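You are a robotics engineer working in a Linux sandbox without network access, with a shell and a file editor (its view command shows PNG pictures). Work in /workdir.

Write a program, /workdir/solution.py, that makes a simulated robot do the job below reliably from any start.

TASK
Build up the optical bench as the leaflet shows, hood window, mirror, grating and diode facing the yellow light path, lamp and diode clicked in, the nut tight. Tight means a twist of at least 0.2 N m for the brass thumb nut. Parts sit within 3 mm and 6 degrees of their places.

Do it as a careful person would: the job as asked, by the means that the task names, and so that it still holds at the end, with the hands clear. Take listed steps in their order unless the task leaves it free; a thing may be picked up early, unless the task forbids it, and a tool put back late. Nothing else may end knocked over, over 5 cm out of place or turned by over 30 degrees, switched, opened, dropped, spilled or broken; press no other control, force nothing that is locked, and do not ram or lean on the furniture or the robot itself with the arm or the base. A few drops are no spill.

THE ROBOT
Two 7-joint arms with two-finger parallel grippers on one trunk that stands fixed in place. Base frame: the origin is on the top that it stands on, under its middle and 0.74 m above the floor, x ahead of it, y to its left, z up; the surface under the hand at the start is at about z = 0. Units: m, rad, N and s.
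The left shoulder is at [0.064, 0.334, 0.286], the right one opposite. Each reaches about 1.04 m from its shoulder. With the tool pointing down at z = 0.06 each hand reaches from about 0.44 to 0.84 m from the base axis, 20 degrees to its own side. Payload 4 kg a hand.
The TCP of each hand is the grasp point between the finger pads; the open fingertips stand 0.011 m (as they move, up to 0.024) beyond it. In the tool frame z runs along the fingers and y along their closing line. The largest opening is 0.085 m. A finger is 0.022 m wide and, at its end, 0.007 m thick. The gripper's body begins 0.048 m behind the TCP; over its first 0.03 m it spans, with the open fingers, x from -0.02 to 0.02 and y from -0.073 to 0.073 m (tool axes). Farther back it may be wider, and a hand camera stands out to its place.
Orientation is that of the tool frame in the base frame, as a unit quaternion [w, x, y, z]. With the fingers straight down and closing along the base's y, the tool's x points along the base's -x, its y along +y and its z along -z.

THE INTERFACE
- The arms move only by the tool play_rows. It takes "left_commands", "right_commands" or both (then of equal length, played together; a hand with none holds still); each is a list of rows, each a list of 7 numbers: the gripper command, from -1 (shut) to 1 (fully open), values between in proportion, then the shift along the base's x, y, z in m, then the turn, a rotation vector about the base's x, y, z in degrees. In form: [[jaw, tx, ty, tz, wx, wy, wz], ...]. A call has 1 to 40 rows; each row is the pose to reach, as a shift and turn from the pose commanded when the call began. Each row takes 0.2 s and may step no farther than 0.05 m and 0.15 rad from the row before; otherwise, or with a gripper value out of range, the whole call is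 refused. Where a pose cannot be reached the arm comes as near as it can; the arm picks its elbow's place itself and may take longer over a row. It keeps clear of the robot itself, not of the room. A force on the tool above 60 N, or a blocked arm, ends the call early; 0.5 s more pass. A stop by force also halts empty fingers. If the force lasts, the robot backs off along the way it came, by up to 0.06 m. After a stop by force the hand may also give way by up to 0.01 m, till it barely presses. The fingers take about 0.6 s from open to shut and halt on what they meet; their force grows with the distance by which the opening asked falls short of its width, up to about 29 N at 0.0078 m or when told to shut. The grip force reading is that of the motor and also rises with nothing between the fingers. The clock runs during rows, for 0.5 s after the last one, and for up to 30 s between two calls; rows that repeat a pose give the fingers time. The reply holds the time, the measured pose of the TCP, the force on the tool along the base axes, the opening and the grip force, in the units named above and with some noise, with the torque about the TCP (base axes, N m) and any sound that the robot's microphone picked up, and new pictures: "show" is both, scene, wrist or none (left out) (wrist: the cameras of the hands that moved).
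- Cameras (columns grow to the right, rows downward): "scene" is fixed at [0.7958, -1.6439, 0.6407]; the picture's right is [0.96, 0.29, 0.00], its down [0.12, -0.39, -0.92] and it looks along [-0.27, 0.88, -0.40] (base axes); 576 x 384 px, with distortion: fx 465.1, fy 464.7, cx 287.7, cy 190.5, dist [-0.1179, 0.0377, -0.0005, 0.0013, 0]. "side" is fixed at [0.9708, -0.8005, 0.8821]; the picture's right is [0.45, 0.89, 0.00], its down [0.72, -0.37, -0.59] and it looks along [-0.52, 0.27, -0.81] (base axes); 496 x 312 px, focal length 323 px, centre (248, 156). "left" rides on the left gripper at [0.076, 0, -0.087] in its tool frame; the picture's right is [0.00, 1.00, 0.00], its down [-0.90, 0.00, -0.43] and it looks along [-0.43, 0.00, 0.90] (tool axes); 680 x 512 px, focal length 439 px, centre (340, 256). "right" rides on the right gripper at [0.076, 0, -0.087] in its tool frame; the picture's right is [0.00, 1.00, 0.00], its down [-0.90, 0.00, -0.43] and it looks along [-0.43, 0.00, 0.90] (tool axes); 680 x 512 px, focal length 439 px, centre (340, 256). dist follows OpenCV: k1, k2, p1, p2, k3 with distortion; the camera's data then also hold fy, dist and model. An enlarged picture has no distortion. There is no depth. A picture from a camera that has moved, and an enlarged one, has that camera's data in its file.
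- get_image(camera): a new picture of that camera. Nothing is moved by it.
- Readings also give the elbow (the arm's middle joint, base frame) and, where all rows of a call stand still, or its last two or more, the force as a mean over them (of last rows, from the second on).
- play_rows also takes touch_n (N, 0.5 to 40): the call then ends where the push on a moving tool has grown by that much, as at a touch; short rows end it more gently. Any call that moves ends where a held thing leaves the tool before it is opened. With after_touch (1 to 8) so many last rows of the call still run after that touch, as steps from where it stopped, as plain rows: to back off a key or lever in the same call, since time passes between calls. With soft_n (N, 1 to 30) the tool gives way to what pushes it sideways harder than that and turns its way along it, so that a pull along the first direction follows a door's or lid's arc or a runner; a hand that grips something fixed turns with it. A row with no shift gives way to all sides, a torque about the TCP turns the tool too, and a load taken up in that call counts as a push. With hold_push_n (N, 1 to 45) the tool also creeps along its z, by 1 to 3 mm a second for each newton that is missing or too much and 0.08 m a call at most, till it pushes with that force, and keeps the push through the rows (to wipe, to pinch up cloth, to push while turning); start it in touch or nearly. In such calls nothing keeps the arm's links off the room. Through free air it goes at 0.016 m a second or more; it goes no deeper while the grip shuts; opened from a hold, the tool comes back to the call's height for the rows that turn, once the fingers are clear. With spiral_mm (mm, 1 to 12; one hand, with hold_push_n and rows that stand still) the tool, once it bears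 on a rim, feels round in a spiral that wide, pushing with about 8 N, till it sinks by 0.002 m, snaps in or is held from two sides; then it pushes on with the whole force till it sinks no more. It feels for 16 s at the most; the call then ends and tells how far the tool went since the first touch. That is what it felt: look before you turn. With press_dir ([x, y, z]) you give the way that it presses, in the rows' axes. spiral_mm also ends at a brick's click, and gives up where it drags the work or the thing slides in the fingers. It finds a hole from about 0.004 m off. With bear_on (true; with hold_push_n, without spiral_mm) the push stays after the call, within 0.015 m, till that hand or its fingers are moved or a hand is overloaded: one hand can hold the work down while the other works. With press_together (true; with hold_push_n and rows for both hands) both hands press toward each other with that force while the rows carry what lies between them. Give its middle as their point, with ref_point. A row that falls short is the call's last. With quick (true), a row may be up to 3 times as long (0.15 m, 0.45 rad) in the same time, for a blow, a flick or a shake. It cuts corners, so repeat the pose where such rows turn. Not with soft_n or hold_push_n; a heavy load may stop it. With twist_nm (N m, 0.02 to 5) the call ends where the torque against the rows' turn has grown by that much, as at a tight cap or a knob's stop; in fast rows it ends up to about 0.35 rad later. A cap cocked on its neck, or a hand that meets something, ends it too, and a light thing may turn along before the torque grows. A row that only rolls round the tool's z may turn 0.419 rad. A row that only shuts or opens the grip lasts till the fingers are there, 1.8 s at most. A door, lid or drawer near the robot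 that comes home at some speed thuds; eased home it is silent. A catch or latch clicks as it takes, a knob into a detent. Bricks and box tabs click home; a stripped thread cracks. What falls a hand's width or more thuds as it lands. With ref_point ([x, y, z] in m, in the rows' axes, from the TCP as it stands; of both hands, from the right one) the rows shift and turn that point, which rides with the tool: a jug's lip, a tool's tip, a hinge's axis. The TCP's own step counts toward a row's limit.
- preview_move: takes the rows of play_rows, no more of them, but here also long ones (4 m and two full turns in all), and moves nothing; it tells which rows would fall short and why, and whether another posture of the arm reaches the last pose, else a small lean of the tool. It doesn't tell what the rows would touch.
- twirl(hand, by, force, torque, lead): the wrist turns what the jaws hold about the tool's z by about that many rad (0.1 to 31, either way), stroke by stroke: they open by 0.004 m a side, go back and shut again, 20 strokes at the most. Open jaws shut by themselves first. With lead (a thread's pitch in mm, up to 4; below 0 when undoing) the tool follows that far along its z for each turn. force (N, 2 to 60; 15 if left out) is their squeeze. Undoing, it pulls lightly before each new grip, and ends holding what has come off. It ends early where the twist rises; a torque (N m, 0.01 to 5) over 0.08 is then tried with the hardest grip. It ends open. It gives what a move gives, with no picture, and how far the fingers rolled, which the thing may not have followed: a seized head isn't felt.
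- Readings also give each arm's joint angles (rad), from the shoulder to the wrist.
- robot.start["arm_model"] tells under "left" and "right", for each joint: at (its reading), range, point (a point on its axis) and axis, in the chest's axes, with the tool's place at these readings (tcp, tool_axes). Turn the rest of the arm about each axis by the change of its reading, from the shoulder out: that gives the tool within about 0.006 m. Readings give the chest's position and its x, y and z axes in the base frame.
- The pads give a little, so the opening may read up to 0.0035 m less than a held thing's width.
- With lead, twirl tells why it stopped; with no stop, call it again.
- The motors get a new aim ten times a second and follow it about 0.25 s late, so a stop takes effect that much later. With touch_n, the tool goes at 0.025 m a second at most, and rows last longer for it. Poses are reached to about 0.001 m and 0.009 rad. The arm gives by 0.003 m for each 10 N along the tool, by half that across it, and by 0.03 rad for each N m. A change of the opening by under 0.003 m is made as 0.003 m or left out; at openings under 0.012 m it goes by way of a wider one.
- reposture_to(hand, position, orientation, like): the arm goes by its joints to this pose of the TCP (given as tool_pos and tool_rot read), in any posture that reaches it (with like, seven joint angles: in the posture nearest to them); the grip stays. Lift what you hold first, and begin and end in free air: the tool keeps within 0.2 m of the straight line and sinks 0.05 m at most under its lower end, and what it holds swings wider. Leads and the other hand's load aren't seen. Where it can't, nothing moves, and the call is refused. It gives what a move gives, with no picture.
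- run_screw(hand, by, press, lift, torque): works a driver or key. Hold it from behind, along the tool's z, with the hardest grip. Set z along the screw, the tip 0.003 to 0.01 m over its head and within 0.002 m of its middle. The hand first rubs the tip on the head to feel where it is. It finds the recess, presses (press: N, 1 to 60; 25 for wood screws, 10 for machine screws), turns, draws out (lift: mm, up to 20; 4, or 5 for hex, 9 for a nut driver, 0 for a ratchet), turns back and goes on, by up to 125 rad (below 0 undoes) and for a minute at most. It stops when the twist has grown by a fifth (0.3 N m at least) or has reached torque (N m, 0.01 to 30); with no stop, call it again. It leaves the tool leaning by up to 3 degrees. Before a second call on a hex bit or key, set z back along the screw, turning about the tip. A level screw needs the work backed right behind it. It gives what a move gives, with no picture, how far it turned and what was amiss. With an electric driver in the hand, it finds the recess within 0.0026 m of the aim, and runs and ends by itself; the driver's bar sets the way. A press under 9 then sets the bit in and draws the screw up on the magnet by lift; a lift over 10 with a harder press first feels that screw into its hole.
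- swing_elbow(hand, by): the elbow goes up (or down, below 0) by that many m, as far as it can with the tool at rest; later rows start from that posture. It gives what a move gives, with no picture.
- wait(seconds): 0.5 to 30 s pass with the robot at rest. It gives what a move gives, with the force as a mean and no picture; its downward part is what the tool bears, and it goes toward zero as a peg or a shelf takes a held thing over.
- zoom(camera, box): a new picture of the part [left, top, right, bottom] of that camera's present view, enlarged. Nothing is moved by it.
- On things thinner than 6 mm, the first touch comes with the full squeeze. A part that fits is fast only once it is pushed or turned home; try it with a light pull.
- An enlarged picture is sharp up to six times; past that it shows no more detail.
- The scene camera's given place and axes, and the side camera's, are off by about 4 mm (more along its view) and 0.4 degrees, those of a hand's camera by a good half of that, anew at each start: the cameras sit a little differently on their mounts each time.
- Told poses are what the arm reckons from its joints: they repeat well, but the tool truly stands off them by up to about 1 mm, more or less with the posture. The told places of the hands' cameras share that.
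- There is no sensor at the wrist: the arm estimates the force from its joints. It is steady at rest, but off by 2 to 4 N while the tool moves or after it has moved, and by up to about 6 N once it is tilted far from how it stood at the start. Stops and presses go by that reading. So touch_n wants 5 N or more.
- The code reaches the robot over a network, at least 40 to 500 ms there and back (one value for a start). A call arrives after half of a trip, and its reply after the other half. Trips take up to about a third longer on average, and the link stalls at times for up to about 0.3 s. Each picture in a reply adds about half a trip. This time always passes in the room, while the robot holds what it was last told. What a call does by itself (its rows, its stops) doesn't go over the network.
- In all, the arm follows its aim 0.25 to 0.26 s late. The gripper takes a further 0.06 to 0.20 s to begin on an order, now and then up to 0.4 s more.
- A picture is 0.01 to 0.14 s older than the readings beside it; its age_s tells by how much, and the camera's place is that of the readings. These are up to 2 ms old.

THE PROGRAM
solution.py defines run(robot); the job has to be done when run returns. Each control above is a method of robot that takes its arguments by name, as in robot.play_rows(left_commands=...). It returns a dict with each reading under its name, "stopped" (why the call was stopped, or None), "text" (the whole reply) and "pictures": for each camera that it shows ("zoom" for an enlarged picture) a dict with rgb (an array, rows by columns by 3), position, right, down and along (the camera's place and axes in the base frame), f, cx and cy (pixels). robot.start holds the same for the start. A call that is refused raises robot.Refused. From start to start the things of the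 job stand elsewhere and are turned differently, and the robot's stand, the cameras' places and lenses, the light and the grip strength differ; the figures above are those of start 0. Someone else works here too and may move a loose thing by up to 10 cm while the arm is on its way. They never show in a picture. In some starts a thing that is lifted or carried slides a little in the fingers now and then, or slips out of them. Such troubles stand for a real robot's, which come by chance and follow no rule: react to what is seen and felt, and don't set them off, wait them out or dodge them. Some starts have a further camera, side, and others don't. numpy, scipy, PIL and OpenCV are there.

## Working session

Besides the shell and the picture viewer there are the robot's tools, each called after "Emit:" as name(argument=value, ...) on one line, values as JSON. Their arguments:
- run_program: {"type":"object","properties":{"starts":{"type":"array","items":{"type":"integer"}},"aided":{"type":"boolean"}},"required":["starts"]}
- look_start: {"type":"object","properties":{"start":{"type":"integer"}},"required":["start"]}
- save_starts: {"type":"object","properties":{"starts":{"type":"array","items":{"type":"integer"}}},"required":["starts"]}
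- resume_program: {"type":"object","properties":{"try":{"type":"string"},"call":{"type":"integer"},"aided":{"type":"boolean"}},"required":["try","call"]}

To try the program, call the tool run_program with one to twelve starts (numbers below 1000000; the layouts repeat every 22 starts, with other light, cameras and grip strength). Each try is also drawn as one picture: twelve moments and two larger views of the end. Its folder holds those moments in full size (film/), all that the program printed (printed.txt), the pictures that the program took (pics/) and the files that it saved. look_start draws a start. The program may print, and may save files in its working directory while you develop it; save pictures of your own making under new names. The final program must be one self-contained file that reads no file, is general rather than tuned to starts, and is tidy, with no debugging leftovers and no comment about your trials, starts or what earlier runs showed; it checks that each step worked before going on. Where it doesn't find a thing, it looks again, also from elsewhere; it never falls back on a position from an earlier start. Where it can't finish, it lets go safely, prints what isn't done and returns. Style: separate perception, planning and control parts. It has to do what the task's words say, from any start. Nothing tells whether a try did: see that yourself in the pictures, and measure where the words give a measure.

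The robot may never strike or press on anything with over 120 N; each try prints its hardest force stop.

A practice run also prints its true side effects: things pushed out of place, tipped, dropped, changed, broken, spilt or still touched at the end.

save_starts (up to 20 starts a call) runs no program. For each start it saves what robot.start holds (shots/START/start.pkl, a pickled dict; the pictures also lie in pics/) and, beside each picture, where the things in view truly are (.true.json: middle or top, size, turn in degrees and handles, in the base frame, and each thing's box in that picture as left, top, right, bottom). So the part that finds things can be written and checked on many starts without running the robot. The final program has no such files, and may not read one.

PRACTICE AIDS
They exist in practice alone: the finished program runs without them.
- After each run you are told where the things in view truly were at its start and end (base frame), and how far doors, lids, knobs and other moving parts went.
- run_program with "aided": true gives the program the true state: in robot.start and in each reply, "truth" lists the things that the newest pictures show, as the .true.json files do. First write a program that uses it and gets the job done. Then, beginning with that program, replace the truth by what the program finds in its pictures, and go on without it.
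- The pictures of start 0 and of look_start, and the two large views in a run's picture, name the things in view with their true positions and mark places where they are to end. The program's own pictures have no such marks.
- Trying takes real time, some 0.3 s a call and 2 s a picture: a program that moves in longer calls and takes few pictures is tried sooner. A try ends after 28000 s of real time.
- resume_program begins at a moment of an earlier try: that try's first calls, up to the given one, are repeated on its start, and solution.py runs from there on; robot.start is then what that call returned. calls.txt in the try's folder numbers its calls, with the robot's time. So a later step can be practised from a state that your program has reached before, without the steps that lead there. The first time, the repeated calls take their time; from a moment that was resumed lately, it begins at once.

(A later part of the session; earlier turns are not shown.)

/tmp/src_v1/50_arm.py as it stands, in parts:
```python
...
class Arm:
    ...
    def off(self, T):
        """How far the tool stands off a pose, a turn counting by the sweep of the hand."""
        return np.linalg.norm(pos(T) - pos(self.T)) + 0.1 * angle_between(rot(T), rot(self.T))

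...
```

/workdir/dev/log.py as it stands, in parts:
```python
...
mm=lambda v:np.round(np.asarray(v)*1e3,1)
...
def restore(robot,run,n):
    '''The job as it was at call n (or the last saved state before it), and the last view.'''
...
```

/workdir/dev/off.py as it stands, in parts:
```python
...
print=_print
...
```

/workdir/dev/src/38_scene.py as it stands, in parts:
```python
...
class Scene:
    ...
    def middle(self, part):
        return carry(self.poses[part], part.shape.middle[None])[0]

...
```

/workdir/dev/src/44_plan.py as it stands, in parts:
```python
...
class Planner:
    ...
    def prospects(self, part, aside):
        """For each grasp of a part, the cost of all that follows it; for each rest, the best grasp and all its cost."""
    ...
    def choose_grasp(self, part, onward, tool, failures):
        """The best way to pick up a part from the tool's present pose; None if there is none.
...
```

```bash
cd /workdir; cat dev/src/00_head.py dev/src/22_parts.py dev/src/38_scene.py dev/src/50_arm.py
```

```text
"""Builds up the optical bench as its leaflet shows.

The file has five parts: geometry helpers, the shapes of the things, perception
(pictures to poses and an obstacle map), planning (postures, views, grasps and
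regrasps) and control (arm motions and the steps of the job).  Lengths are in
metres, except in the shape tables, which are in millimetres.  A pose is a 4 x 4
matrix; most functions also take stacks of them.
"""
import collections
import contextlib
import functools
import itertools
import re

import cv2
import numpy as np
from scipy import ndimage, sparse
from scipy.sparse.csgraph import dijkstra
from scipy.spatial import ConvexHull
from scipy.spatial.transform import Rotation

MM = 1e-3
X, Y, Z = np.eye(3)


# ======================================================================================
# Geometry
# ======================================================================================

def unit(v):
    v = np.asarray(v, float)
    return v / np.maximum(np.linalg.norm(v, axis=-1, keepdims=True), 1e-12)


def dot(a, b):
    return np.einsum("...i,...i->...", a, b)


def cross(a, b):
    return np.stack([a[..., 1] * b[..., 2] - a[..., 2] * b[..., 1],
                     a[..., 2] * b[..., 0] - a[..., 0] * b[..., 2],
                     a[..., 0] * b[..., 1] - a[..., 1] * b[..., 0]], -1)


def about(axis, angle):
    """Rotation matrices about the coordinate axis 0, 1 or 2."""
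    c, s = np.cos(angle), np.sin(angle)
    i, j = (axis + 1) % 3, (axis + 2) % 3
    R = np.zeros(np.shape(angle) + (3, 3))
    R[..., axis, axis] = 1
    R[..., i, i], R[..., j, j], R[..., i, j], R[..., j, i] = c, c, -s, s
    return R


def spin(vector):
    """Rotation matrices of rotation vectors."""
    vector = np.asarray(vector, float)
    return Rotation.from_rotvec(vector.reshape(-1, 3)).as_matrix().reshape(vector.shape + (3,))


def spin_of(R):
    """Rotation vectors of rotation matrices."""
    return Rotation.from_matrix(R.reshape(-1, 3, 3)).as_rotvec().reshape(R.shape[:-1])


def pose(R=np.eye(3), t=(0, 0, 0)):
    R, t = np.asarray(R, float), np.asarray(t, float)
    T = np.zeros(np.broadcast_shapes(R.shape[:-2], t.shape[:-1]) + (4, 4))
    T[..., :3, :3], T[..., :3, 3], T[..., 3, 3] = R, t, 1
    return T


def rot(T):
    return T[..., :3, :3]


def pos(T):
    return T[..., :3, 3]


def transposed(R):
    return np.swapaxes(R, -1, -2)


def inverse(T):
    back = transposed(rot(T))
    return pose(back, -(back @ pos(T)[..., None])[..., 0])


def carry(T, points):
    """The points (n x 3) of a frame as they lie when that frame is at the poses T."""
    return points @ transposed(rot(T)) + pos(T)[..., None, :]


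def shifted(T, shift):
    return pose(rot(T), pos(T) + shift)


def turned(T, vector, centre):
    """The poses T turned by rotation vectors about a point."""
    R = spin(vector)
    return pose(R @ rot(T), (R @ (pos(T) - centre)[..., None])[..., 0] + centre)


def angle_between(A, B):
    """The angle of the turn that takes the rotations A to the rotations B."""
    return np.arccos(np.clip((np.einsum("...ij,...ij->...", A, B) - 1) / 2, -1, 1))


def apart(A, B):
    """How far poses lie apart, a turn counting by the sweep of a hand."""
    return np.linalg.norm(pos(A) - pos(B), axis=-1) + 0.1 * angle_between(rot(A), rot(B))


def blend(A, B, share):
    """Poses on the straight way from A to B."""
    share = np.asarray(share, float)[..., None]
    return pose(spin(share * spin_of(rot(B) @ rot(A).T)) @ rot(A), pos(A) + share * (pos(B) - pos(A)))


def heading(angle):
    return np.stack([np.cos(angle), np.sin(angle), np.zeros(np.shape(angle))], -1)


def grid(*axes):
    """All combinations of the given values, one in each row."""
    return np.stack(np.meshgrid(*axes, indexing="ij"), -1).reshape(-1, len(axes))


class Part:
    """A part of the job.

    labels:  the labels of the pixels that give it away
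    enough:  the merit from which a fit of its shape counts
    seat:    its pose in the bench's frame
    entry:   how far above the seat it first meets the bench or another part, in mm
    twins:   how many turns about its z leave it the same
    axes:    the lines along which the fingers may close on it
    downs:   the directions in its frame that point down where it stands steadily on the table
    step:    how far apart the grasps that are tried on it lie, in mm
    """

    def __init__(self, name, shape, labels, enough, seat, entry, twins=1, axes=(X, Y, Z), downs=(-Z, X, -X, Y, -Y), step=3):
        self.name, self.shape, self.labels, self.enough = name, shape, labels, enough
        self.seat, self.entry, self.holds = seat, entry * MM, [(shape, axis, step) for axis in axes]
        self.twins = pose(about(2, np.arange(twins) * 2 * np.pi / twins))
        self.is_round = twins > 2
        turns = [rot(frame(axis=-unit(down))).T for down in downs]
        self.rests = np.array([pose(R, -(R @ shape.middle) * (1, 1, 0) - (shape.corners @ R[2]).min() * Z) for R in turns])


def pocket_seat(name):
    x, y, yaw = POCKETS[name][:3]
    return frame(x, y, PLATE, yaw=yaw)


FAN = heading(np.radians(np.arange(0, 180, 15)))
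METAL = ("grey", "dark", "copper", "floor")
# In the order of the leaflet's steps.
PARTS = LAMP, HOOD, LENS, SLIT, MIRROR, GRATING, DIODE, CELL, NUT = (
    Part("lamp", lamp_shape(), METAL, 0.24, frame(*SOCKET, PLATE + 0.6), 10, 24, [Y], [(1, 0, 0.07)], 1.5),
    Part("hood", hood_shape(), METAL, 0.35, frame(*SOCKET, PLATE), 56, 1, FAN,
         [-Z, (0.52, 0.85, -0.07), (0.52, -0.85, -0.07)], 4),
    Part("lens", lens_shape(), ("red",), 0.5, pocket_seat("lens"), 8, 2),
    Part("slit", slit_shape(), ("brass",), 0.45, pocket_seat("slit"), 8, 2),
    Part("mirror", mirror_shape(), ("blue",), 0.5, pocket_seat("mirror"), 8),
    Part("grating", grating_shape(), ("green",), 0.55, pocket_seat("grating"), 8),
    Part("diode", diode_shape(), ("green",), 0.55, pocket_seat("diode"), 8, 1, [X, Y], [-Z, (-1, 0, 0.11), Y, -Y], 2),
    Part("cell", cell_shape(), METAL, 0.38, pocket_seat("cell"), 47, downs=[-Z, X, -X, -Y]),
    Part("nut", nut_shape(), ("brass",), 0.42, frame(*STUD, 49), 13, 24, [Y, Z], [-Z, X], 1.5))
NUT_WIDTH, NUT_LEAD = 25.2 * MM, 1.1
DIODE.holds += [(add_eye(Shape(2, 1)).done(), axis, 1) for axis in FAN[:, [2, 0, 1]]]


def information(R, shifts, turns):
    """The information matrix of a motion with these spreads along and about the axes R."""
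    axes = np.kron(np.eye(2), R)
    return axes @ np.diag(1 / np.array([*shifts, *turns]) ** 2) @ axes.T


def settle_depth(T, expected, place, eye, loose):
    """Moves a pose along the line of sight, of which one view tells little.

    The spot that is expected at a place is taken to be there, or to have moved along the loose ones of the base axes.
    """
    ray, slip = unit(place - eye), carry(T @ inverse(expected), place[None])[0] - place
    weights = ray / (0.5 * MM + 2 * np.linalg.norm(cross(slip, ray)) * loose) ** 2
    return shifted(T, -ray * (weights @ slip) / (weights @ ray + 1 / (4 * MM) ** 2))


CLOSE = np.array([3, 2, 1.3, 0.8, 0.5, 0.4]) * MM


class Scene:
    """What is known of the things on the table.

    lost:    the places round which parts of unknown pose were last
    unsure:  the parts that lie on their faces, so that it can't be seen which way up they are
    fast:    the parts that have been clicked in or screwed down
    """

    def __init__(self, centre):
        self.bench, self.caddies, self.relief = None, [], Relief(centre)
        self.poses, self.lost, self.unsure, self.fast = {}, {}, set(), set()

    def things(self, but=None):
        """The known things as (shape, pose)."""
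        bench = [] if self.bench is None else [(BENCH, self.bench)]
        return bench + self.caddies + [(part.shape, T) for part, T in self.poses.items() if part is not but]

    def middle(self, part):
        return carry(self.poses[part], part.shape.middle[None])[0]

    def is_over_bench(self, place, margin=0.0):
        return (np.abs(carry(inverse(self.bench), place[None])[0, :2]) - margin < (0.115, 0.068)).all()

    def misfit(self, part):
        """The shift of a part's middle from its seat, in the seat's frame, and the angle by which it is turned."""
        T = inverse(self.bench @ part.seat) @ self.poses[part]
        angle = np.arccos(np.clip(T[2, 2], -1, 1)) if part.is_round else angle_between(rot(T), rot(part.twins)).min()
        return carry(T, part.shape.middle[None])[0] - part.shape.middle, angle

    def is_seated(self, part, degrees=4.5):
        if part not in self.poses:
            return False
        shift, angle = self.misfit(part)
        return np.linalg.norm(shift) < 2.2 * MM and angle < np.radians(degrees)

    def is_started(self, part):
        """Whether a part stands in or on its seat, if not all the way down."""
        if part not in self.poses:
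            return False
        shift, angle = self.misfit(part)
        return np.hypot(*shift[:2]) < 4 * MM and abs(shift[2]) < part.entry - 2.5 * MM and angle < np.radians(12)

    def carve(self, views):
        for view in views:
            self.relief.carve(view, self.things())

    def take_stock(self, views, parts, centre, span):
        """Looks for parts in the views, and clears the space that these see through."""
        self.carve(views)
        for part in parts:
            self.find(part, views, centre, span)
        self.carve(views)

    def renew(self, views, parts):
        """Maps the table anew from views of all of it.  Parts that are still where they were need no search."""
        centre = pos(self.bench) + PLATE * MM * Z
        self.relief, self.caddies = Relief(centre), find_caddies(views, centre)
        for part in list(self.poses):
            if not (self.is_started(part) or self.follow(part, best_views(views, self.middle(part), 0.04))):
                del self.poses[part]
        self.take_stock(views, [part for part in parts if part not in self.poses], centre, 0.52)

    def has_changed(self, views):
        """Whether the views show that the bench or a caddy is no longer where it was."""
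        others = [(part.shape, T) for part, T in self.poses.items()]
        supports = (edge_support(shape, T[None], views, 1.2 * MM, others) for shape, T in [(BENCH, self.bench), *self.caddies])
        return any(due > 0.5 and found < 0.2 * due for found, due in supports)

    def find(self, part, views, centre, span):
        """Looks for a part in the views, within a span of the centre and in its seat; tells whether it is found."""
        self.poses.pop(part, None)
        known, best = self.things(), part.enough
        places = likely_places(part.labels, views, centre, span, known)
        places = places[np.argsort(np.arange(len(places)) + 8 * self.relief.under(places, self.relief.bulky))]
        for k, place in enumerate([carry(self.bench @ part.seat, part.shape.middle[None])[0], *places[:16]]):
            chosen = best_views(views, place, 0.04 if k else 0.09)
            if len(chosen) < 2:
                continue
            T, worth = (search(part, guesses(part, place, chosen, PLATE * MM * self.is_over_bench(place)), chosen, known)
                        if k else self.seat_fits(part, chosen, known, 0.8 * MM))
            credit = worth[0] - overflow(part, T[0], chosen, known) if worth[0] > best else 0
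            if credit > best:
                best, self.poses[part] = credit, T[0]
            if best > 1.4 * part.enough and k:
                break
        self.unsure.discard(part)
        if part in self.poses and part in (MIRROR, GRATING) and self.poses[part][2, 0] < -0.7:
            self.unsure.add(part)
        return part in self.poses

    def seat_fits(self, part, views, known, slack):
        """Fits of a part that stands upright in or over its seat, any way round, and their merits, the best first."""
        count = 12 if part is HOOD else 1 + (len(part.twins) == 1)
        seats = self.bench @ part.seat @ pose(about(2, np.arange(count) * 2 * np.pi / count))
        seats = shifted(seats[:, None], np.outer(np.arange(0, min(part.entry, 0.012), 2 * MM), Z)).reshape(-1, 4, 4)
        prior = seats, information(np.eye(3), (MM, MM, 4 * MM), (1, 1, 0.3))
        T = fit(part.shape, seats, views, CLOSE[1:], known, freedom=UPRIGHT, prior=prior)
        worth = merit(part.shape, T, views, known, slack)
        return T[np.argsort(-worth)], -np.sort(-worth)

    def follow(self, part, views, any_way=False):
        """Fits a part anew in close views, if asked also other ways round; tells whether it is still about where it was."""
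        known, rng, expected = self.things(but=part), np.random.default_rng(3), self.poses[part]
        starts = np.concatenate([expected[None], jittered(part.shape, np.tile(expected, (11, 1, 1)), 2 * MM, rng)])
        prior, slacks = (expected, information(np.eye(3), [2.5 * MM] * 3, [0.12] * 3)), (0.8, 0.6, 0.5 + 0.2 * any_way)
        T = fit(part.shape, starts, views, CLOSE[:4], known, prior=prior)
        fits = [(0.03, *refine(part, distinct(part, T, 8, 0.03), views, known, slacks))]
        if any_way:
            fits.append((0, *refine(part, search(part, expected[None], views, known)[0][:3], views, known, slacks)))
        if len(views) > 1 and np.hypot(*self.misfit(part)[0][:2]) < 0.012:
            fits.append((0.5 if part in self.fast else 0.12, *self.seat_fits(part, views, known, slacks[-1] * MM)))
        _, (T, *_), (worth, *_) = max(fits, key=lambda result: result[0] + result[2][0])
        if worth < (1.1 if len(views) == 1 else 0.8) * part.enough:
            return False
        is_vague = len(views) == 1 and not is_flat(part.shape, T)
        self.poses[part] = settle_depth(T, expected, self.middle(part), pos(views[0].T), X + Y) if is_vague else T
        return True

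    def lose(self, part, place):
        """Notes that a part is only known to be somewhere round a place."""
        self.poses.pop(part, None)
        self.lost[part] = np.array([place[0], place[1], 0.015])

    def follow_held(self, part, tool, grip, view):
        """The tool's pose in the frame of the part that it holds; None if the view doesn't show it there."""
        shape, expected, known = part.shape, tool @ inverse(grip), self.things(but=part)
        pivot = pos(tool) + 0.016 * rot(tool)[:, 2]
        moves = grid([0, -0.15, 0.15, -0.35, 0.35], [0, -4 * MM, 4 * MM], [0, -4 * MM, 4 * MM])
        starts = shifted(turned(expected, moves[:, :1] * rot(tool)[:, 1], pivot), moves[:, 1:] @ rot(tool)[:, ::2].T)
        prior = expected, information(rot(tool), (4 * MM, 0.4 * MM, 4 * MM), (0.03, 0.25, 0.05))
        free = fit(shape, distinct(part, fit(shape, starts, [view], CLOSE[:3], known, 2, prior=prior), 20, 0.03),
                   [view], CLOSE[2:], known, prior=prior)
        T = np.concatenate([fit(shape, starts[:9], [view], CLOSE, known, freedom=np.eye(6)[:, :3], prior=prior), free])
        worth = merit(shape, T, [view], known, 0.5 * MM) * np.where(np.arange(len(T)) < 9, 1.1, 1)
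        worth -= 3 * np.linalg.norm(carry(T, shape.corners) - carry(expected, shape.corners), axis=-1).mean(1)
        if worth.max() < 0.5 * part.enough:
            return None
        return inverse(settle_depth(T[worth.argmax()], expected, pivot, pos(view.T), Z)) @ tool

    def follow_bench(self, views):
        """Fits the bench anew in close views; tells whether it is still about where it was."""
        others = [(part.shape, T) for part, T in self.poses.items()]
        prior = self.bench, information(np.eye(3), (3 * MM, 3 * MM, 0.5 * MM), (1, 1, 0.02))
        starts = shifted(self.bench, grid([0, -3 * MM, 3 * MM], [0, -3 * MM, 3 * MM], [0]))
        T = fit(BENCH, starts, views, CLOSE[1:], others, freedom=UPRIGHT, prior=prior)
        found, due = edge_support(BENCH, T, views, 0.5 * MM, others)
        share = found / (due + 0.02)
        if share.max() > 0.3:
            self.move_bench(T[share.argmax()])
        return share.max() > 0.3

    def find_bench_again(self, views):
        """Looks for the bench in views of the whole table; tells whether it is found."""
        close = best_views(views, pos(self.bench), 0.1)
        if close and self.follow_bench(close):
            return True
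        share, bench = max(map(find_bench, views), key=lambda found: found[0], default=(0, None))
        if share > 0.2:
            self.move_bench(fit(BENCH, bench[None], views, CLOSE, freedom=FLAT)[0])
        return share > 0.2

    def move_bench(self, T):
        for part in self.poses:
            if self.is_over_bench(self.middle(part)):
                self.poses[part] = T @ inverse(self.bench) @ self.poses[part]
        self.bench = T

    def gaps(self, centres, radii, but=None, table=True, doubt=0.0):
        """How far balls stand off the table and off all that stands on it.  The relief may be too large by the doubt."""
        shape, centres = centres.shape[:-1], centres.reshape(-1, 3)
        radii = np.broadcast_to(radii, shape).ravel()
        gaps = np.minimum(centres[:, 2] if table else 1.0, self.relief.under(centres, self.relief.walls))
        near = np.flatnonzero(centres[:, 2] < Relief.TOP + 0.1)
        gaps[near] = np.minimum(gaps[near], self.relief.field.at(centres[near]) + doubt)
        low = np.flatnonzero(centres[:, 2] - radii < 0.12)
        for thing, T in self.things(but):
            offsets = centres[low] - carry(T, thing.middle[None])
            near = low[dot(offsets, offsets) < (thing.reach + radii[low] + 0.03) ** 2]
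            gaps[near] = np.minimum(gaps[near], thing.field.at((centres[near] - pos(T)) @ rot(T)))
        return (gaps - radii).reshape(shape)


# ======================================================================================
# Control
# ======================================================================================

SIDES = ("left", "right")


class Trouble(Exception):
    """A step did not work out; the job looks again and retries."""


class Arm:
    """One arm with its gripper and camera."""

    def __init__(self, robot, side):
        self.robot, self.side, self.limb = robot, side, Limb(side)
        self.camera = Camera(robot.start["pictures"][side])
        self.clicks, self.has_dropped = 0, False
        self.note(robot.start)
        self.asked, self.first_view = Hand.WIDEST, self.view(robot.start["pictures"][side])

    def note(self, reply):
        w, *xyz = reply[self.side + "_tool_rot"]
        self.T = pose(Rotation.from_quat([*xyz, w]).as_matrix(), reply[self.side + "_tool_pos"])
        self.q = np.array(reply[self.side + "_joint angles"])
        self.opening, self.force = max(reply[self.side + "_grip_width"], 0.0), np.array(reply[self.side + "_contact_force"])
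        self.stopped = reply.get("stopped")
        self.clicks += bool(re.search("heard:.*(snap|click)", reply.get("text") or ""))
        self.has_dropped |= "left the tool" in (self.stopped or "")

    def call(self, name, **arguments):
        """Calls one of the robot's controls; tells whether it ran to its end."""
        try:
            self.note(getattr(self.robot, name)(**arguments))
        except self.robot.Refused as refusal:
            raise Trouble(f"the robot refused {name}: {refusal}") from None
        return not self.stopped

    def play(self, poses, origin=None, **options):
        """Goes through the tool poses, one for each row.  The origin is the commanded pose, if the arm has given way."""
        poses, origin = np.asarray(poses), self.T if origin is None else origin
        rows = np.column_stack([np.full(len(poses), np.clip(2 * self.asked / Hand.WIDEST - 1, -1, 1)), pos(poses) - pos(origin),
                                np.degrees(spin_of(rot(poses) @ rot(origin).T))])
        return self.call("play_rows", **{self.side + "_commands": rows.tolist()}, **options)

    def move(self, T, step=0.015, **options):
        """Goes straight to a tool pose, in rows of about this length."""
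        rows = max(np.linalg.norm(pos(T) - pos(self.T)) / step, angle_between(rot(T), rot(self.T)) / 0.06)
        rows = int(np.clip(np.ceil(rows), 1, 39))
        return self.play(blend(self.T, T, np.append(np.arange(1, rows + 1) / rows, 1)), **options)

    def rise(self, height):
        if height > self.T[2, 3] + 5 * MM:
            self.move(shifted(self.T, (height - self.T[2, 3]) * Z), 0.02)

    def grip(self, opening):
        self.asked, self.has_dropped = min(opening, Hand.WIDEST), False
        self.play([self.T] * 2)

    def reposture(self, q, enough=0.012):
        """Takes the joints straight to a posture; if the robot won't, the tool takes the same way in rows."""
        T = self.limb.tool(q)
        *xyz, w = Rotation.from_matrix(rot(T)).as_quat().tolist()
        for _ in range(3):
            try:
                self.call("reposture_to", hand=self.side, position=pos(T).tolist(), orientation=[w, *xyz], like=q.tolist())
            except Trouble:
                rows = self.limb.tool(self.limb.between(self.q, q))
                all(self.play(piece) for piece in np.array_split(rows, len(rows) // 40 + 1))
            if self.stopped or apart(self.T, T) < 0.012:
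                break
        if self.stopped or apart(self.T, T) > enough:
            raise Trouble(self.stopped or "a move fell short")

    def press(self, force):
        """Pushes straight down, ever harder up to a force or till there is a click, and eases off; tells whether there was one.

        The commanded pose goes on below the true one, the way that the arm gives.
        """
        start, origin, clicks = self.T, self.T, self.clicks
        for depth in np.arange(3, 19, 2) * MM:
            goal = shifted(start, -depth * (Z + start[2, 2] * rot(start)[:, 2]) / 2)
            origin = goal if self.play([blend(origin, goal, 0.5), goal, goal], origin) else self.T
            if self.stopped or self.clicks > clicks or self.force[2] > force or start[2, 3] - self.T[2, 3] > 6 * MM:
                break
        self.play(blend(origin, shifted(self.T, 0.3 * MM * Z), [0.5, 1, 1]), origin)
        return self.clicks > clicks

    def view(self, picture):
        return self.camera.view(picture, self.T, self.opening, self.limb.links(self.q))

    def look(self, target=None, radius=0.0):
        """A picture from the hand, enlarged to a ball round the target if one is given."""
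        camera = self.camera
        reach = np.inf if target is None else radius * camera.f / np.linalg.norm(target - pos(self.T @ camera.mount))
        if reach > 0.48 * camera.size[1]:
            return self.view(self.robot.get_image(camera=self.side)["pictures"][self.side])
        half = camera.size / camera.size[1] * max(reach, camera.size[1] / 12)
        middle = np.clip(camera.pixels(self.T, target[None])[0][0], half, camera.size - half)
        box = np.concatenate([middle - half, middle + half]).round().astype(int)
        return self.view(self.robot.zoom(camera=self.side, box=box.tolist())["pictures"]["zoom"])
```

```bash
cd /workdir; cat dev/log.py dev/off.py dev/data.py dev/lg.sh dev/build.py; cat /tmp/t4.py
```

```text
# ---- development only: records replies and logs what the job does
import pickle,time,os,traceback,resource
np.set_printoptions(precision=2,suppress=True,linewidth=200)
_LOG=None; _CLOCK=[0,0]
def log(*a):
    print('[%d]'%_CLOCK[1],*a,file=_LOG,flush=True)
def _pack(r):
    r=dict(r)
    if r.get('pictures'): r['pictures']={k:{**p,'rgb':cv2.imencode('.png',np.ascontiguousarray(p['rgb']),[cv2.IMWRITE_PNG_COMPRESSION,1])[1]} for k,p in r['pictures'].items()}
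    return r
def _unpack(r):
    if r.get('pictures'): r['pictures']={k:{**p,'rgb':cv2.imdecode(p['rgb'],1)} for k,p in r['pictures'].items()}
    return r
def _records(path):
    with open(path,'rb') as f:
        while True:
            try: yield pickle.load(f)
            except EOFError: return
class Ended(BaseException): pass
class Recorder:
    def __init__(self,robot):
        self.robot,self.n,self.Refused,self.start,self.out=robot,0,robot.Refused,robot.start,open('record.pkl','wb')
        pickle.dump(('start',{},_pack(self.start)),self.out)
    def __getattr__(self,name):
        def call(**kw):
            self.n+=1
            try: r=getattr(self.robot,name)(**kw)
            except self.Refused as e: r=str(e)
            pickle.dump((name,kw,r if isinstance(r,str) else _pack(r)),self.out); self.out.flush()
            if isinstance(r,str): log('REFUSED',name,r); raise self.Refused(r)
            _CLOCK[:]=r.get('clock',_CLOCK[0]),self.n
            return r
        return call
def _wrap(cls,name,after=None,before=None):
    f=getattr(cls,name)
    def g(self,*a,**k):
        if before: before(self,*a,**k)
        t=time.process_time(); r=f(self,*a,**k)
        if after: after(self,r,time.process_time()-t,*a,**k)
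        return r
    g.__wrapped__=getattr(f,'__wrapped__',f); setattr(cls,name,g)
mm=lambda v:np.round(np.asarray(v)*1e3,1)
def _delta(part,A,B):
    return '%s %.1fdeg'%(mm(carry(B,part.shape.middle[None])[0]-carry(A,part.shape.middle[None])[0]),np.degrees(np.arccos(min(1,A[:3,2]@B[:3,2])) if part.is_round else angle_between(rot(A),rot(B))))
_M=[0]; _merit=merit
def merit(*a,**k):
    r=_merit(*a,**k); _M[0]=r.max(); return r
_es=edge_support
def edge_support(shape,*a,**k):
    f,d=_es(shape,*a,**k)
    if shape is BENCH: _M[0]=(f/(d+.02)).max()
    return f,d
_old={}
def _move(self,r,t,T,step=0,**o):
    if o or not r: log('  move',' '.join('%s=%s'%(k[:5],v) for k,v in o.items()),'off',mm(pos(self.T)-pos(T)),'F',self.force,'w%.1f'%(self.opening*1e3),(self.stopped or '').split('): ')[-1][:30])
_wrap(Arm,'move',_move)
def _note(self,r,t,reply):
    self.text=reply.get('text') or ''; _PR.append(self.force[2]); del _PR[:-12]
    extra=[l for l in self.text.split('\n') if l.strip() and not any(l.startswith(k) for k in ('left_','right_','chest','clock'))]
    if extra and _CLOCK[1] and any(w in self.text.lower() for w in ('sound','hear','click','thud','rolled','turned','short','left the','spiral')): log('  TEXT',' | '.join(extra)[:400])
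_wrap(Arm,'note',_note)
_wrap(Arm,'grip',lambda s,r,t,o:log('  grip %.1f -> %.1f'%(o*1e3,s.opening*1e3),'F',s.force))
_PR=[]
_wrap(Arm,'press',lambda s,r,t,f:log('  press',r,'went',mm(pos(s.T)-pos(_old['P'])),'F',[float(x) for x in _PR]),lambda s,f:(_old.update(P=s.T),_PR.clear()))
_wrap(Scene,'find',lambda s,r,t,part,*a:log('find',part.name,r and (mm(s.middle(part)),s.poses[part][2,:3]),'%.1fs'%t))
_wrap(Scene,'follow',lambda s,r,t,part,v,any_way=False:log(' review' if any_way else ' follow',part.name,r,'m%.2f'%_merit(part.shape,s.poses[part][None],v,s.things(part),.5*MM)[0] if v else '',_delta(part,_old['T'],s.poses[part]),'low %.1f'%(1e3*lowest(part.shape,s.poses[part])),_misfit(s,part)),lambda s,part,*a,**k:_old.update(T=s.poses[part]))
def _misfit(s,part):
    d,a=s.misfit(part); return 'misfit %s %.1f'%(mm(d),np.degrees(a)) if np.linalg.norm(d)<.02 else ''
for _n in ('resurvey','search','inspect','tighten','push_home','make_room','audit','advance','wind','free_hand'): _wrap(Job,_n,None,lambda s,*a,_n=_n,**k:log('==',_n,*[x.name for x in a if isinstance(x,Part)],'t%.0f'%_CLOCK[0]))
_wrap(Planner,'arrival',lambda s,r,t,*a:r is None and log('  no arrival'))
_wrap(Scene,'has_changed',lambda s,r,t,*a:r and log('  CHANGED'))
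def _held(s,r,t,part,tool,grip,view):
    log(' held',part.name,'m%.2f'%_M[0],'NONE' if r is None else '%s rot %s'%(mm(carry(inverse(r),part.shape.middle[None])[0]-carry(inverse(grip),part.shape.middle[None])[0]),np.degrees(spin_of(rot(r).T@rot(grip))).round(1)))
_wrap(Scene,'follow_held',_held)
_wrap(Scene,'follow_bench',lambda s,r,t,*a:log(' bench',r,'s%.2f'%_M[0],mm(pos(s.bench)-pos(_old['B'])),'%.2fdeg'%np.degrees(spin_of(rot(s.bench)@rot(_old['B']).T)[2]),'z%.1f'%(s.bench[2,3]*1e3)),lambda s,*a:_old.update(B=s.bench))
_wrap(Planner,'choose_grasp',lambda s,r,t,part,*a:log('grasp',part.name,r and 'w%.0f sp%.0f cost %.1f tilt %.0f/%.0f%s'%(r.width*1e3,r.spare*1e3,r.cost,np.degrees(tilt_of(r.tool)),np.degrees(tilt_of(inverse(s.scene.poses[part])@r.tool)),' PINCH'*r.is_pinch),'%.1fs'%t))
_wrap(Planner,'choose_place',lambda s,r,t,part,grip,*a:log('place',part.name,r and ('seat' if r[1] else 'rest %s at %s'%(r[0][2,:3],mm(pos(r[0]))),'tilt %.0f'%np.degrees(tilt_of(r[0]@grip))),'%.1fs'%t))
_wrap(Planner,'route',lambda s,r,t,*a:r is None and log('  no route'))
_wrap(Job,'go',lambda s,r,t,goal,*a:log('  go q',s.arm.q,'room %.2f off %.1f t%.0f'%(s.arm.limb.room(s.arm.q),apart(s.arm.T,goal)*1e3,_CLOCK[0])))
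def _overlay(name,view,things,others=()):
    im=cv2.resize(view.rgb,None,fx=1.5,fy=1.5,interpolation=cv2.INTER_CUBIC)
    for shape,T in things:
        t=Trace(shape,T[None],view,.5*MM,others)
        for p,s in zip((t.uv+.5)*1.5-.5,t.support): cv2.circle(im,(int(p[0]*4),int(p[1]*4)),7,(0,255,0) if s>.3 else (255,160,0) if s>.12 else (255,0,0),-1,cv2.LINE_AA,2)
    os.makedirs('dbg',exist_ok=True); cv2.imwrite('dbg/%03d_%s.jpg'%(_CLOCK[1],name),im[...,::-1])
VIEWS={}
_wrap(Scene,'follow',lambda s,r,t,part,views,any_way=False:[_overlay(('review%d'%k if any_way else 'follow_'+part.name),v,[(part.shape,s.poses[part])],s.things(part)) for k,v in enumerate(views[:3 if any_way else 1])])
_wrap(Scene,'follow_held',lambda s,r,t,part,tool,grip,view:_overlay('held',view,[(part.shape,tool@inverse(grip if r is None else r))]))
_JOB=[]
_wrap(Job,'__init__',lambda s,r,t,*a:_JOB.append(s))
def _dump(*a,**k):
    job=_JOB[-1]; sc=job.scene
    if sc is None or sc.bench is None: return
    names=lambda v:{p.name for p in v}; rel=sc.relief; os.makedirs('state',exist_ok=True)
    pickle.dump(dict(side=job.arm.side,camera=dict(vars(job.arm.camera)),asked=job.arm.asked,idle=job.idle_balls,held=job.held and job.held.name,grip=job.grip,width=job.width,
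        sets={k:names(v) for k,v in vars(job).items() if isinstance(v,set)},unsure=names(sc.unsure),fast=names(sc.fast),lost={p.name:v for p,v in sc.lost.items()},failures=job.failures,bench=sc.bench,caddies=[(CADDIES.index(a),T) for a,T in sc.caddies],poses={p.name:T for p,T in sc.poses.items()},
        centre=rel.origin+(rel.SPAN,rel.SPAN,0),solid=np.packbits(rel.solid),on_table=rel.on_table,on_floor=rel.on_floor),open('state/%03d.pkl'%_CLOCK[1],'wb'))
_wrap(Arm,'look',_dump); _wrap(Job,'advance',None,_dump)
def restore(robot,run,n):
    '''The job as it was at call n (or the last saved state before it), and the last view.'''
    recs=_records(f'/workdir/runs/{run}/record.pkl'); first=_unpack(next(recs)[2]); view=None
    class R: start=first
    job=Job(R); k=max(k for k in (int(f[:-4]) for f in os.listdir(f'/workdir/runs/{run}/state')) if k<=n)
    d=pickle.load(open(f'/workdir/runs/{run}/state/{k:03d}.pkl','rb')); by={p.name:p for p in PARTS}
    job.arm=arm=[a for a in job.arms if a.side==d['side']][0]; vars(arm.camera).update(d['camera']); arm.asked=d['asked']; job.idle_balls=d['idle']
    job.held,job.grip,job.width=by.get(d['held']),d['grip'],d['width']
    job.done={by[x] for x in d['sets']['done']}
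    job.start_scene(d['centre']); sc=job.scene; sc.fast={by[x] for x in d.get('fast',d['sets'].get('fast'))}; sc.unsure={by[x] for x in d['unsure']}; sc.bench=d['bench']; sc.caddies=[(CADDIES[a],T) for a,T in d['caddies']]; sc.poses={by[x]:T for x,T in d['poses'].items()}
    sc.lost={by[x]:v for x,v in d.get('lost',{}).items()}; job.failures=d.get('failures',[])
    rel=sc.relief; rel.solid=np.unpackbits(d['solid'])[:rel.solid.size].reshape(rel.solid.shape)>0; rel.on_table,rel.on_floor=d['on_table'],d['on_floor']
    for i,(name,kw,r) in enumerate(recs,1):
        if i>n: break
        if isinstance(r,str): continue
        if name in('zoom','get_image'):
            if i==k: view=arm.view(list(_unpack(r)['pictures'].values())[0])
        elif arm.side+'_tool_pos' in r: Arm.note.__wrapped__(arm,r)
    for a in job.arms: a.robot=robot
    _CLOCK[:]=0,n
    return job,view
_att=Job.attempt
def _attempt(self,step,*a):
    def traced(*a):
        try: step(*a)
        except Trouble: raise
        except Exception: log('BUG',traceback.format_exc()); raise
    return _att(self,traced,*a)
Job.attempt=_attempt
_pl=Arm.play
def _play(self,poses,origin=None,**o):
    r=_pl(self,poses,origin,**o)
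    if 'twist_nm' in o: log('  stroke','left %.2f'%angle_between(rot(self.T),rot(poses[-1])),'F',self.force,'w%.1f'%(self.opening*1e3),re.findall(self.side+'_ft_torque: (.*)',self.text),(self.stopped or '')[:70])
    return r
Arm.play=_play
_print=print
def print(*a,**k):
    if 'file' not in k and _LOG: log('PRINT',*a)
    _print(*a,**k)
def run(robot):
    global _LOG
    _LOG=open('log.txt','w'); t=time.time()
    try: main(Recorder(robot))
    except Exception: log(traceback.format_exc()); _print(traceback.format_exc()[-600:])
    _print('sim %.0fs real %.0fs cpu %.0fs %dMB'%(_CLOCK[0],time.time()-t,time.process_time(),resource.getrusage(0).ru_maxrss/1024))
def main(robot): Job(robot).run()
exec(open('/workdir/dev/data.py').read())
exec(open('/workdir/dev/log.py').read().replace("_LOG=None","_LOG=sys.stdout").replace("os.makedirs('dbg',exist_ok=True); cv2.imwrite('dbg/","os.makedirs('/tmp/dbg',exist_ok=True); cv2.imwrite('/tmp/dbg/"))
_dump=lambda *a,**k:None
print=_print
def relief_map(sc,marks=(),k=5,out='/tmp/a.png'):
    rel=sc.relief; h=rel.heights
    im=cv2.applyColorMap(np.uint8(np.clip(np.sqrt(h/0.29),0,1)*255),cv2.COLORMAP_TURBO); im[h==0]=(235,235,235); im[(h==0)&(rel.table>0)]=(200,230,200); im[rel.walls==0]=(0,0,60)
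    im=cv2.resize(im,None,fx=k,fy=k,interpolation=cv2.INTER_NEAREST)
    px=lambda P:(((P[...,:2]-rel.origin[:2])/rel.CELL+.5)*k)[...,::-1].round().astype(np.int32)
    for shape,T in sc.things(): cv2.polylines(im,[cv2.convexHull(px(carry(T,shape.corners)))],True,(0,0,0),1)
    for p in marks: cv2.circle(im,tuple(px(np.asarray(p))),4,(255,0,255),-1)
    return im[::-1,::-1]
exec(open('/workdir/dev/lib.py').read())
def survey(s):
    f=sorted(glob.glob(f'/workdir/runs/0[01]?_start{s}/survey.pkl'))[-1]
    d=pickle.load(open(f,'rb'))
    cam=Camera(d['views'][0]); cam.shift,cam.turn=d['shift'],d['turn']
    return d['side'],cam,[View(cam,v,v['told'],[(hand_for(v['opening']).shape,pose(cam.turn@rot(v['told']),pos(v['told'])+cam.shift)@inverse(Camera.MOUNT))]) for v in d['views']]
def tile(imgs,cols,width,out):
    h=int(width*imgs[0].shape[0]/imgs[0].shape[1])
    ims=[cv2.resize(np.ascontiguousarray(i if i.ndim==3 else np.dstack([i]*3)).astype(np.uint8),(width,h),interpolation=cv2.INTER_AREA if i.shape[1]>width else cv2.INTER_NEAREST) for i in imgs]
    while len(ims)%cols: ims.append(np.zeros_like(ims[0]))
    cv2.imwrite(out,np.vstack([np.hstack(ims[i:i+cols]) for i in range(0,len(ims),cols)])[...,::-1])
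def calibrated(s):
    side,cam,vs=survey(s)
    f=f'/workdir/dev/cal/{s}.pkl'
    if not os.path.exists(f):
        os.makedirs('/workdir/dev/cal',exist_ok=True)
        B=max((find_bench(v) for v in vs[:2]),key=lambda r:r[0])[1]
        B=calibrate(cam,vs,B,np.array([4,4,3,3,2,2,1,1,.7,.5,.5,.4])*MM)
        pickle.dump((cam.error,B),open(f,'wb'))
    cam.error,B=pickle.load(open(f,'rb'))
    return side,cam,vs,B
PAL=np.array([(150,220,170),(90,60,40),(220,190,130),(0,0,0),(255,255,255),(255,0,0),(0,0,255),(0,140,0),(255,200,0),(255,120,200),(128,128,128)],np.uint8)
def ready(s):
    side,cam,vs,B=calibrated(s); cam.balance(vs[1 if s==15 else 0],B); return side,cam,vs,B
def draw(shape,T,v,others=(),slack=.8*MM,size=320,reach=None,marks=True):
    c=carry(T,shape.middle[None]); uv,d=v.project(c); r=(reach or shape.reach*1.3)*v.f/d[0]; k=size/(2*r)
    A=np.array([[k,0,size/2-k*uv[0,0]],[0,k,size/2-k*uv[0,1]]])
    im=cv2.warpAffine(v.rgb,A,(size,size),flags=cv2.INTER_CUBIC)
    if marks:
        t=Trace(shape,T[None],v,slack,others)
        for p,s in zip(t.uv*k+A[:,2],t.support): cv2.circle(im,(int(p[0]*4),int(p[1]*4)),4,(0,255,0) if s>.3 else (255,160,0) if s>.12 else (255,0,0),-1,cv2.LINE_AA,2)
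    return im

def scene_of(s,again=False):
    side,cam,vs,B=ready(s); f=f'/workdir/dev/cal/scene{s}.pkl'
    sc=Scene(pos(B)); sc.bench=B
    if again or not os.path.exists(f):
        sc.caddies=find_caddies(vs,pos(B))
        for v in vs: sc.relief.carve(v,sc.things())
        for part in (LENS,MIRROR,GRATING,DIODE,SLIT,NUT,HOOD,CELL,LAMP): sc.find(part,vs,pos(B),.52)
        pickle.dump(([(CADDIES.index(a),T) for a,T in sc.caddies],{p.name:T for p,T in sc.poses.items()}),open(f,'wb'))
    cad,ps=pickle.load(open(f,'rb')); sc.caddies=[(CADDIES[a],T) for a,T in cad]; sc.poses={p:ps[p.name] for p in PARTS if p.name in ps}
    for v in vs: sc.relief.carve(v,sc.things())
    return side,cam,vs,sc
#!/bin/bash
# usage: lg.sh run from to
awk -v a=$2 -v b=$3 '{n=substr($1,2)+0} n>=a && n<=b' /workdir/runs/$1/log.txt | sed -e "s/right joints allow a turn about the tool's z of: \[[^]]*\]//; s/left joints allow a turn about the tool's z of: \[[^]]*\]//; s/array(//g" | grep -v "touch=10 off \[ *-\?[01]\.[0-9]* \+-\?[01]\.[0-9]* \+-\?[01]\.[0-9]* *\]" | cut -c1-${4:-190}
import glob,sys
src=''.join(open(f).read() for f in sorted(glob.glob('/workdir/dev/src/*.py')))
extra=''.join('\n\n'+open(f).read() for f in sys.argv[1:])
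open('/workdir/solution.py','w').write(src+extra)
exec(open('/workdir/dev/off.py').read())
def views_at(run,n,count=3):
    ks=sorted(int(f[:-4]) for f in os.listdir(f'/workdir/runs/{run}/state')); out=[]
    for k in [k for k in ks if k<=n][::-1]:
        job,v=restore(None,run,k)
        if v is not None: out.append((job,v))
        if len(out)==count: break
    job=out[-1][0]
    for j,v in out: v.camera=job.arm.camera
    return job,[v for j,v in out][::-1]
if __name__=='__main__':
  for run,n,part in (('016_start24',514,NUT),('016_start29',541,NUT),('016_start29',274,SLIT),('016_start29',219,SLIT),('016_start23',277,DIODE),('016_start26',108,HOOD),('016_start22',77,HOOD),('016_start25',291,NUT)):
    job,vs=views_at(run,n); t=time.time(); job.scene.follow_bench(vs); job.scene.follow(part,vs,any_way=True); print(run,n,time.time()-t)
```

```bash
cd /workdir; cat dev/lib.py; cat > /tmp/t5.py <<'E'
exec(open('/workdir/dev/off.py').read())
for run,n,part in (('016_start24',293,CELL),('016_start25',278,NUT),('016_start25',305,NUT),('016_start23',20,LAMP),('016_start22',30,LAMP)):
    job,v=restore(None,run,n)
    if part not in job.scene.poses: print(run,n,'no',part.name); continue
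    job.failures=[]
    t=time.time(); onward,totals=job.planner.prospects(part,False)
    pick=job.planner.choose_grasp(part,onward,job.arm.T,[])
    print(run,n,'onward min %.1f'%onward.min(),mm(job.scene.middle(part)),job.scene.poses[part][2,:3],'%.1fs'%(time.time()-t))
E
OMP_NUM_THREADS=1 python3 /tmp/t5.py
```

```text
import glob,json,pickle,os,sys,time
for _f in sorted(glob.glob('/workdir/dev/src/*.py')): exec(compile(open(_f).read(),_f,'exec'))
np.set_printoptions(precision=3,suppress=True,linewidth=180)
NAMES=dict(bench='optical bench',lens='red lens holder',slit='brass slit plate',mirror='blue mirror holder',grating='green grating holder',cell='flow cell',hood='lamp hood',diode='diode board',lamp='deuterium lamp',nut='brass thumb nut')
def truth(s):
    tr={}
    for f in glob.glob(f'/workdir/shots/{s%22}/pics/*.true.json'):
        j=json.load(open(f))
        for t in (j if isinstance(j,list) else j.get('things',j.get('truth',[]))): tr[t['name']]=t
    return tr
def start(s): return pickle.load(open(f'/workdir/shots/{s}/start.pkl','rb'))
[293] grasp cell w55 sp9 cost 9.6 tilt 50/63 PINCH 2.1s
016_start24 293 onward min 0.0 [ 821.4 -798.9   21.4] [ 0.09 -0.22  0.97] 5.1s
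[278] grasp nut w25 sp6 cost 34.4 tilt 50/130 PINCH 5.4s
016_start25 278 onward min 0.0 [ 784.9 -688.7    7.5] [-0.  0. -1.] 6.8s
[305] grasp nut w25 sp5 cost 41.1 tilt 50/130 PINCH 6.5s
016_start25 305 onward min 0.0 [ 805.3 -684.     7.5] [-0.  0. -1.] 7.4sTraceback (most recent call last):
  File "/tmp/t5.py", line 3, in <module>
    job,v=restore(None,run,n)
          ~~~~~~~^^^^^^^^^^^^
  File "<string>", line 103, in restore
ValueError: max() iterable argument is empty
```

```bash
cd /workdir; dev/lg.sh 016_start23 225 330 170
```

```text
[230]  review diode m1.57 [ 1.   0.4 -0.3] 0.3deg 
[230] grasp diode w14 sp9 cost 11.7 tilt 16/103 1.0s
[231]   grip 23.0 -> 22.7 F [-1.9  0.2  1. ]
[232]   go q [-0.66  1.01  0.    0.89 -0.24  1.05  0.81] room 0.59 off 1.5 t588
[233]  follow diode True m1.53 [-0.5 -0.7 -1. ] 2.0deg low 8.0 
[233] grasp diode w14 sp9 cost 11.2 tilt 15/103 0.9s
[236]   move touch=8 off [0.9 0.1 0.5] F [-2.5  0.4  0.8] w22.4 
[237]   grip 0.0 -> 14.0 F [-2.6  0.5  1. ]
[239]  held diode m0.97 [-0.   0.8 -0.8] rot [ 0.  0. -0.]
[239] place diode ('rest [ 0.99  0.   -0.11] at [ 596.7 -774.3    6.1]', 'tilt 10') 2.2s
[241]   go q [-0.65  1.14 -0.02  0.76  0.2   1.26 -2.04] room 0.46 off 1.4 t615
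[242]  held diode m1.01 [-0.2  0.7 -0.2] rot [ 0.  0. -0.]
[244]   move touch=6 off [0.6 0.1 2.5] F [-1.3  2.6  3.8] w14.0 
[245]   grip 23.0 -> 22.7 F [-1.7  1.7  0. ]
[246] grasp diode w14 sp9 cost 6.1 tilt 66/41 0.0s
[248]   go q [-1.27  1.33 -0.01  0.95 -1.12  1.44  2.35] room 0.56 off 1.0 t639
[249]  follow diode True m1.58 [ 0.7 -1.6  0. ] 2.0deg low 1.5 
[249] grasp diode w14 sp9 cost 5.1 tilt 64/41 0.1s
[252]   move touch=8 off [-0.1 -0.5  0.4] F [-4.  -1.5  2.2] w22.7 
[253]   grip 0.0 -> 13.5 F [-3.4  0.6  2. ]
[255]  held diode m1.03 [ 1.3  1.3 -0.5] rot [-0.  0.  0.]
[255] place diode ('seat', 'tilt 41') 0.0s
[257]   go q [-0.99  1.05  0.02  1.14 -0.38  1.59  0.41] room 0.40 off 0.9 t661
[258]  held diode m1.02 [-0.1 -0.1 -0. ] rot [0. 0. 0.]
[258]  bench True s0.73 [-1.  -1.5 -0.6] 0.05deg z-0.0
[260]  held diode m0.90 [-0.4  0.3 -0.3] rot [ 0. -0.  0.]
[260]  bench True s0.70 [-0.3  0.1 -0.2] -0.03deg z-0.2
[262]   move touch=8 off [ 0.4 -0.7  7.5] F [0.9 1.8 2.6] w13.5 the force on the tool changed 
[264]  held diode m0.88 [ 0.1 -0.3  0.1] rot [ 0. -0. -0.]
[264]  bench True s0.69 [ 0.1 -0.1  0.1] -0.01deg z-0.1
[266]   move touch=8 off [ 1.1 -0.4  6.6] F [ 1.6 -0.9  2.4] w13.5 the force on the tool changed 
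[268]   grip 23.0 -> 23.2 F [1.1 1.1 1.3]
[270]  bench True s0.69 [-0.1  0.1  0.1] -0.01deg z0.1
[270]  follow diode False m0.40 [0. 0. 0.] 0.0deg low 18.0 misfit [6.8 2.8 3. ] 2.3
[270] == inspect diode t696
[271]   grip 85.2 -> 85.3 F [ 2.7 -0.1  1.3]
[277]  bench True s0.73 [ 0.6 -0.1  0.6] -0.05deg z0.6
[277]  review diode m0.16 LOST
[277] PRINT Trying again: the diode is not where it should be.
[277] == search diode t707
[283] find diode ([ 397.1, -634.3,   36.1]), [-0.68, -0.18,  0.71])) 0.8s
[283] grasp diode w30 sp9 cost 6.3 tilt 23/23 0.0s
[284]   grip 39.0 -> 38.9 F [-0.5  1.  -0.1]
[285]   go q [-0.63  0.89  0.03  1.17  0.09  1.47 -0.21] room 0.52 off 1.1 t726
[286]  follow diode True m0.54 [-5.7  2.6  0.1] 8.1deg low 16.9 misfit [ 4.7 -1.2 -1.4] 41.2
[286] grasp diode w30 sp9 cost 6.0 tilt 19/23 0.2s
[289]   move touch=8 off [0.3 0.  0.1] F [0.7 1.9 0.6] w38.9 
[290]   grip 0.0 -> 30.0 F [2.7 2.7 2. ]
[292]  held diode m1.07 [0.8 0.9 2. ] rot [-0.1 13.3  1.5]
[292] place diode ('rest [0. 0. 1.] at [ 532.5 -534.5    0. ]', 'tilt 9') 0.2s
[294]   go q [-0.36  0.69  0.02  1.75  0.1   0.56 -0.46] room 0.41 off 1.0 t745
[295]  held diode m1.17 [ 0.   0.1 -0. ] rot [ 0. -0. -0.]
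[297]   move touch=6 off [-0.1  0.4  0.8] F [-0.4  1.9  1.8] w30.0 
[298]   grip 39.0 -> 38.9 F [-0.4  2.   2. ]
[299] grasp diode w2 sp9 cost 1.9 tilt 0/0 0.1s
[300]   grip 11.1 -> 10.8 F [-1.1 -0.2  0.2]
[301]   go q [-0.43  0.66 -0.02  1.53  0.01  0.96  1.19] room 0.81 off 0.7 t762
[302]  follow diode True m1.01 [ 2.7  0.3 -0. ] 0.9deg low 0.2 
[302] grasp diode w2 sp9 cost 1.3 tilt 1/0 0.2s
[305]   move touch=8 off [-0.2  0.5 -0. ] F [-0.1  0.7  1.1] w10.8 
[306]   grip 0.0 -> 2.4 F [0.  0.4 1.2]
[308]  held diode m0.77 [-0.1  0.9 -0.1] rot [-0. -0. -0.]
[308] place diode ('seat', 'tilt 0') 0.0s
[310]   go q [-0.73  0.57  0.01  1.83 -0.    0.75  1.46] room 0.60 off 1.3 t779
[311]  held diode m0.71 [-0.1  0.1 -0.7] rot [-0.  0.  0.]
[311]  bench True s0.79 [ 0.7  0.6 -0. ] 0.13deg z0.6
[313]  held diode m0.65 [-0.   0.3 -0.2] rot [-0. -0.  0.]
[313]  bench True s0.80 [ 0.1 -0.1 -0. ] 0.03deg z0.6
[315]   move touch=8 off [ 0.1 -0.   0.6] F [0.6 1.7 2.1] w2.4 
[316]   press 12 off [ 0.3 -0.1  1.9] F [0.2 1.2 6.4] clicks 1
[317]   press 20 off [ 0.3 -0.3  2. ] F [-0.6  1.4  7. ] clicks 1
[318]   TEXT  | heard: snap
[318]   press 30 off [-0.3 -0.5  0.6] F [-1.2 -0.7  5. ] clicks 2
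[319]   grip 11.1 -> 10.8 F [0.3 0.6 0.5]
[321]  bench True s0.82 [-0.3  0.1 -0.1] -0.01deg z0.5
[321] == complete cell t800
[321] grasp cell w53 sp9 cost 8.3 tilt 37/38 1.6s
[321] == inspect cell t800
[322]   grip 85.2 -> 84.8 F [ 0.   0.1 -0.8]
[328]  review cell m1.07 [1.3 0.6 0. ] 0.2deg 
[328] grasp cell w53 sp9 cost 8.2 tilt 37/38 1.6s
[329]   grip 62.0 -> 62.1 F [-3.   0.7  1.1]
[330]   go q [-0.62  1.08  0.01  0.99  0.18  0.42 -0.28] room 0.27 off 0.7 t826
```

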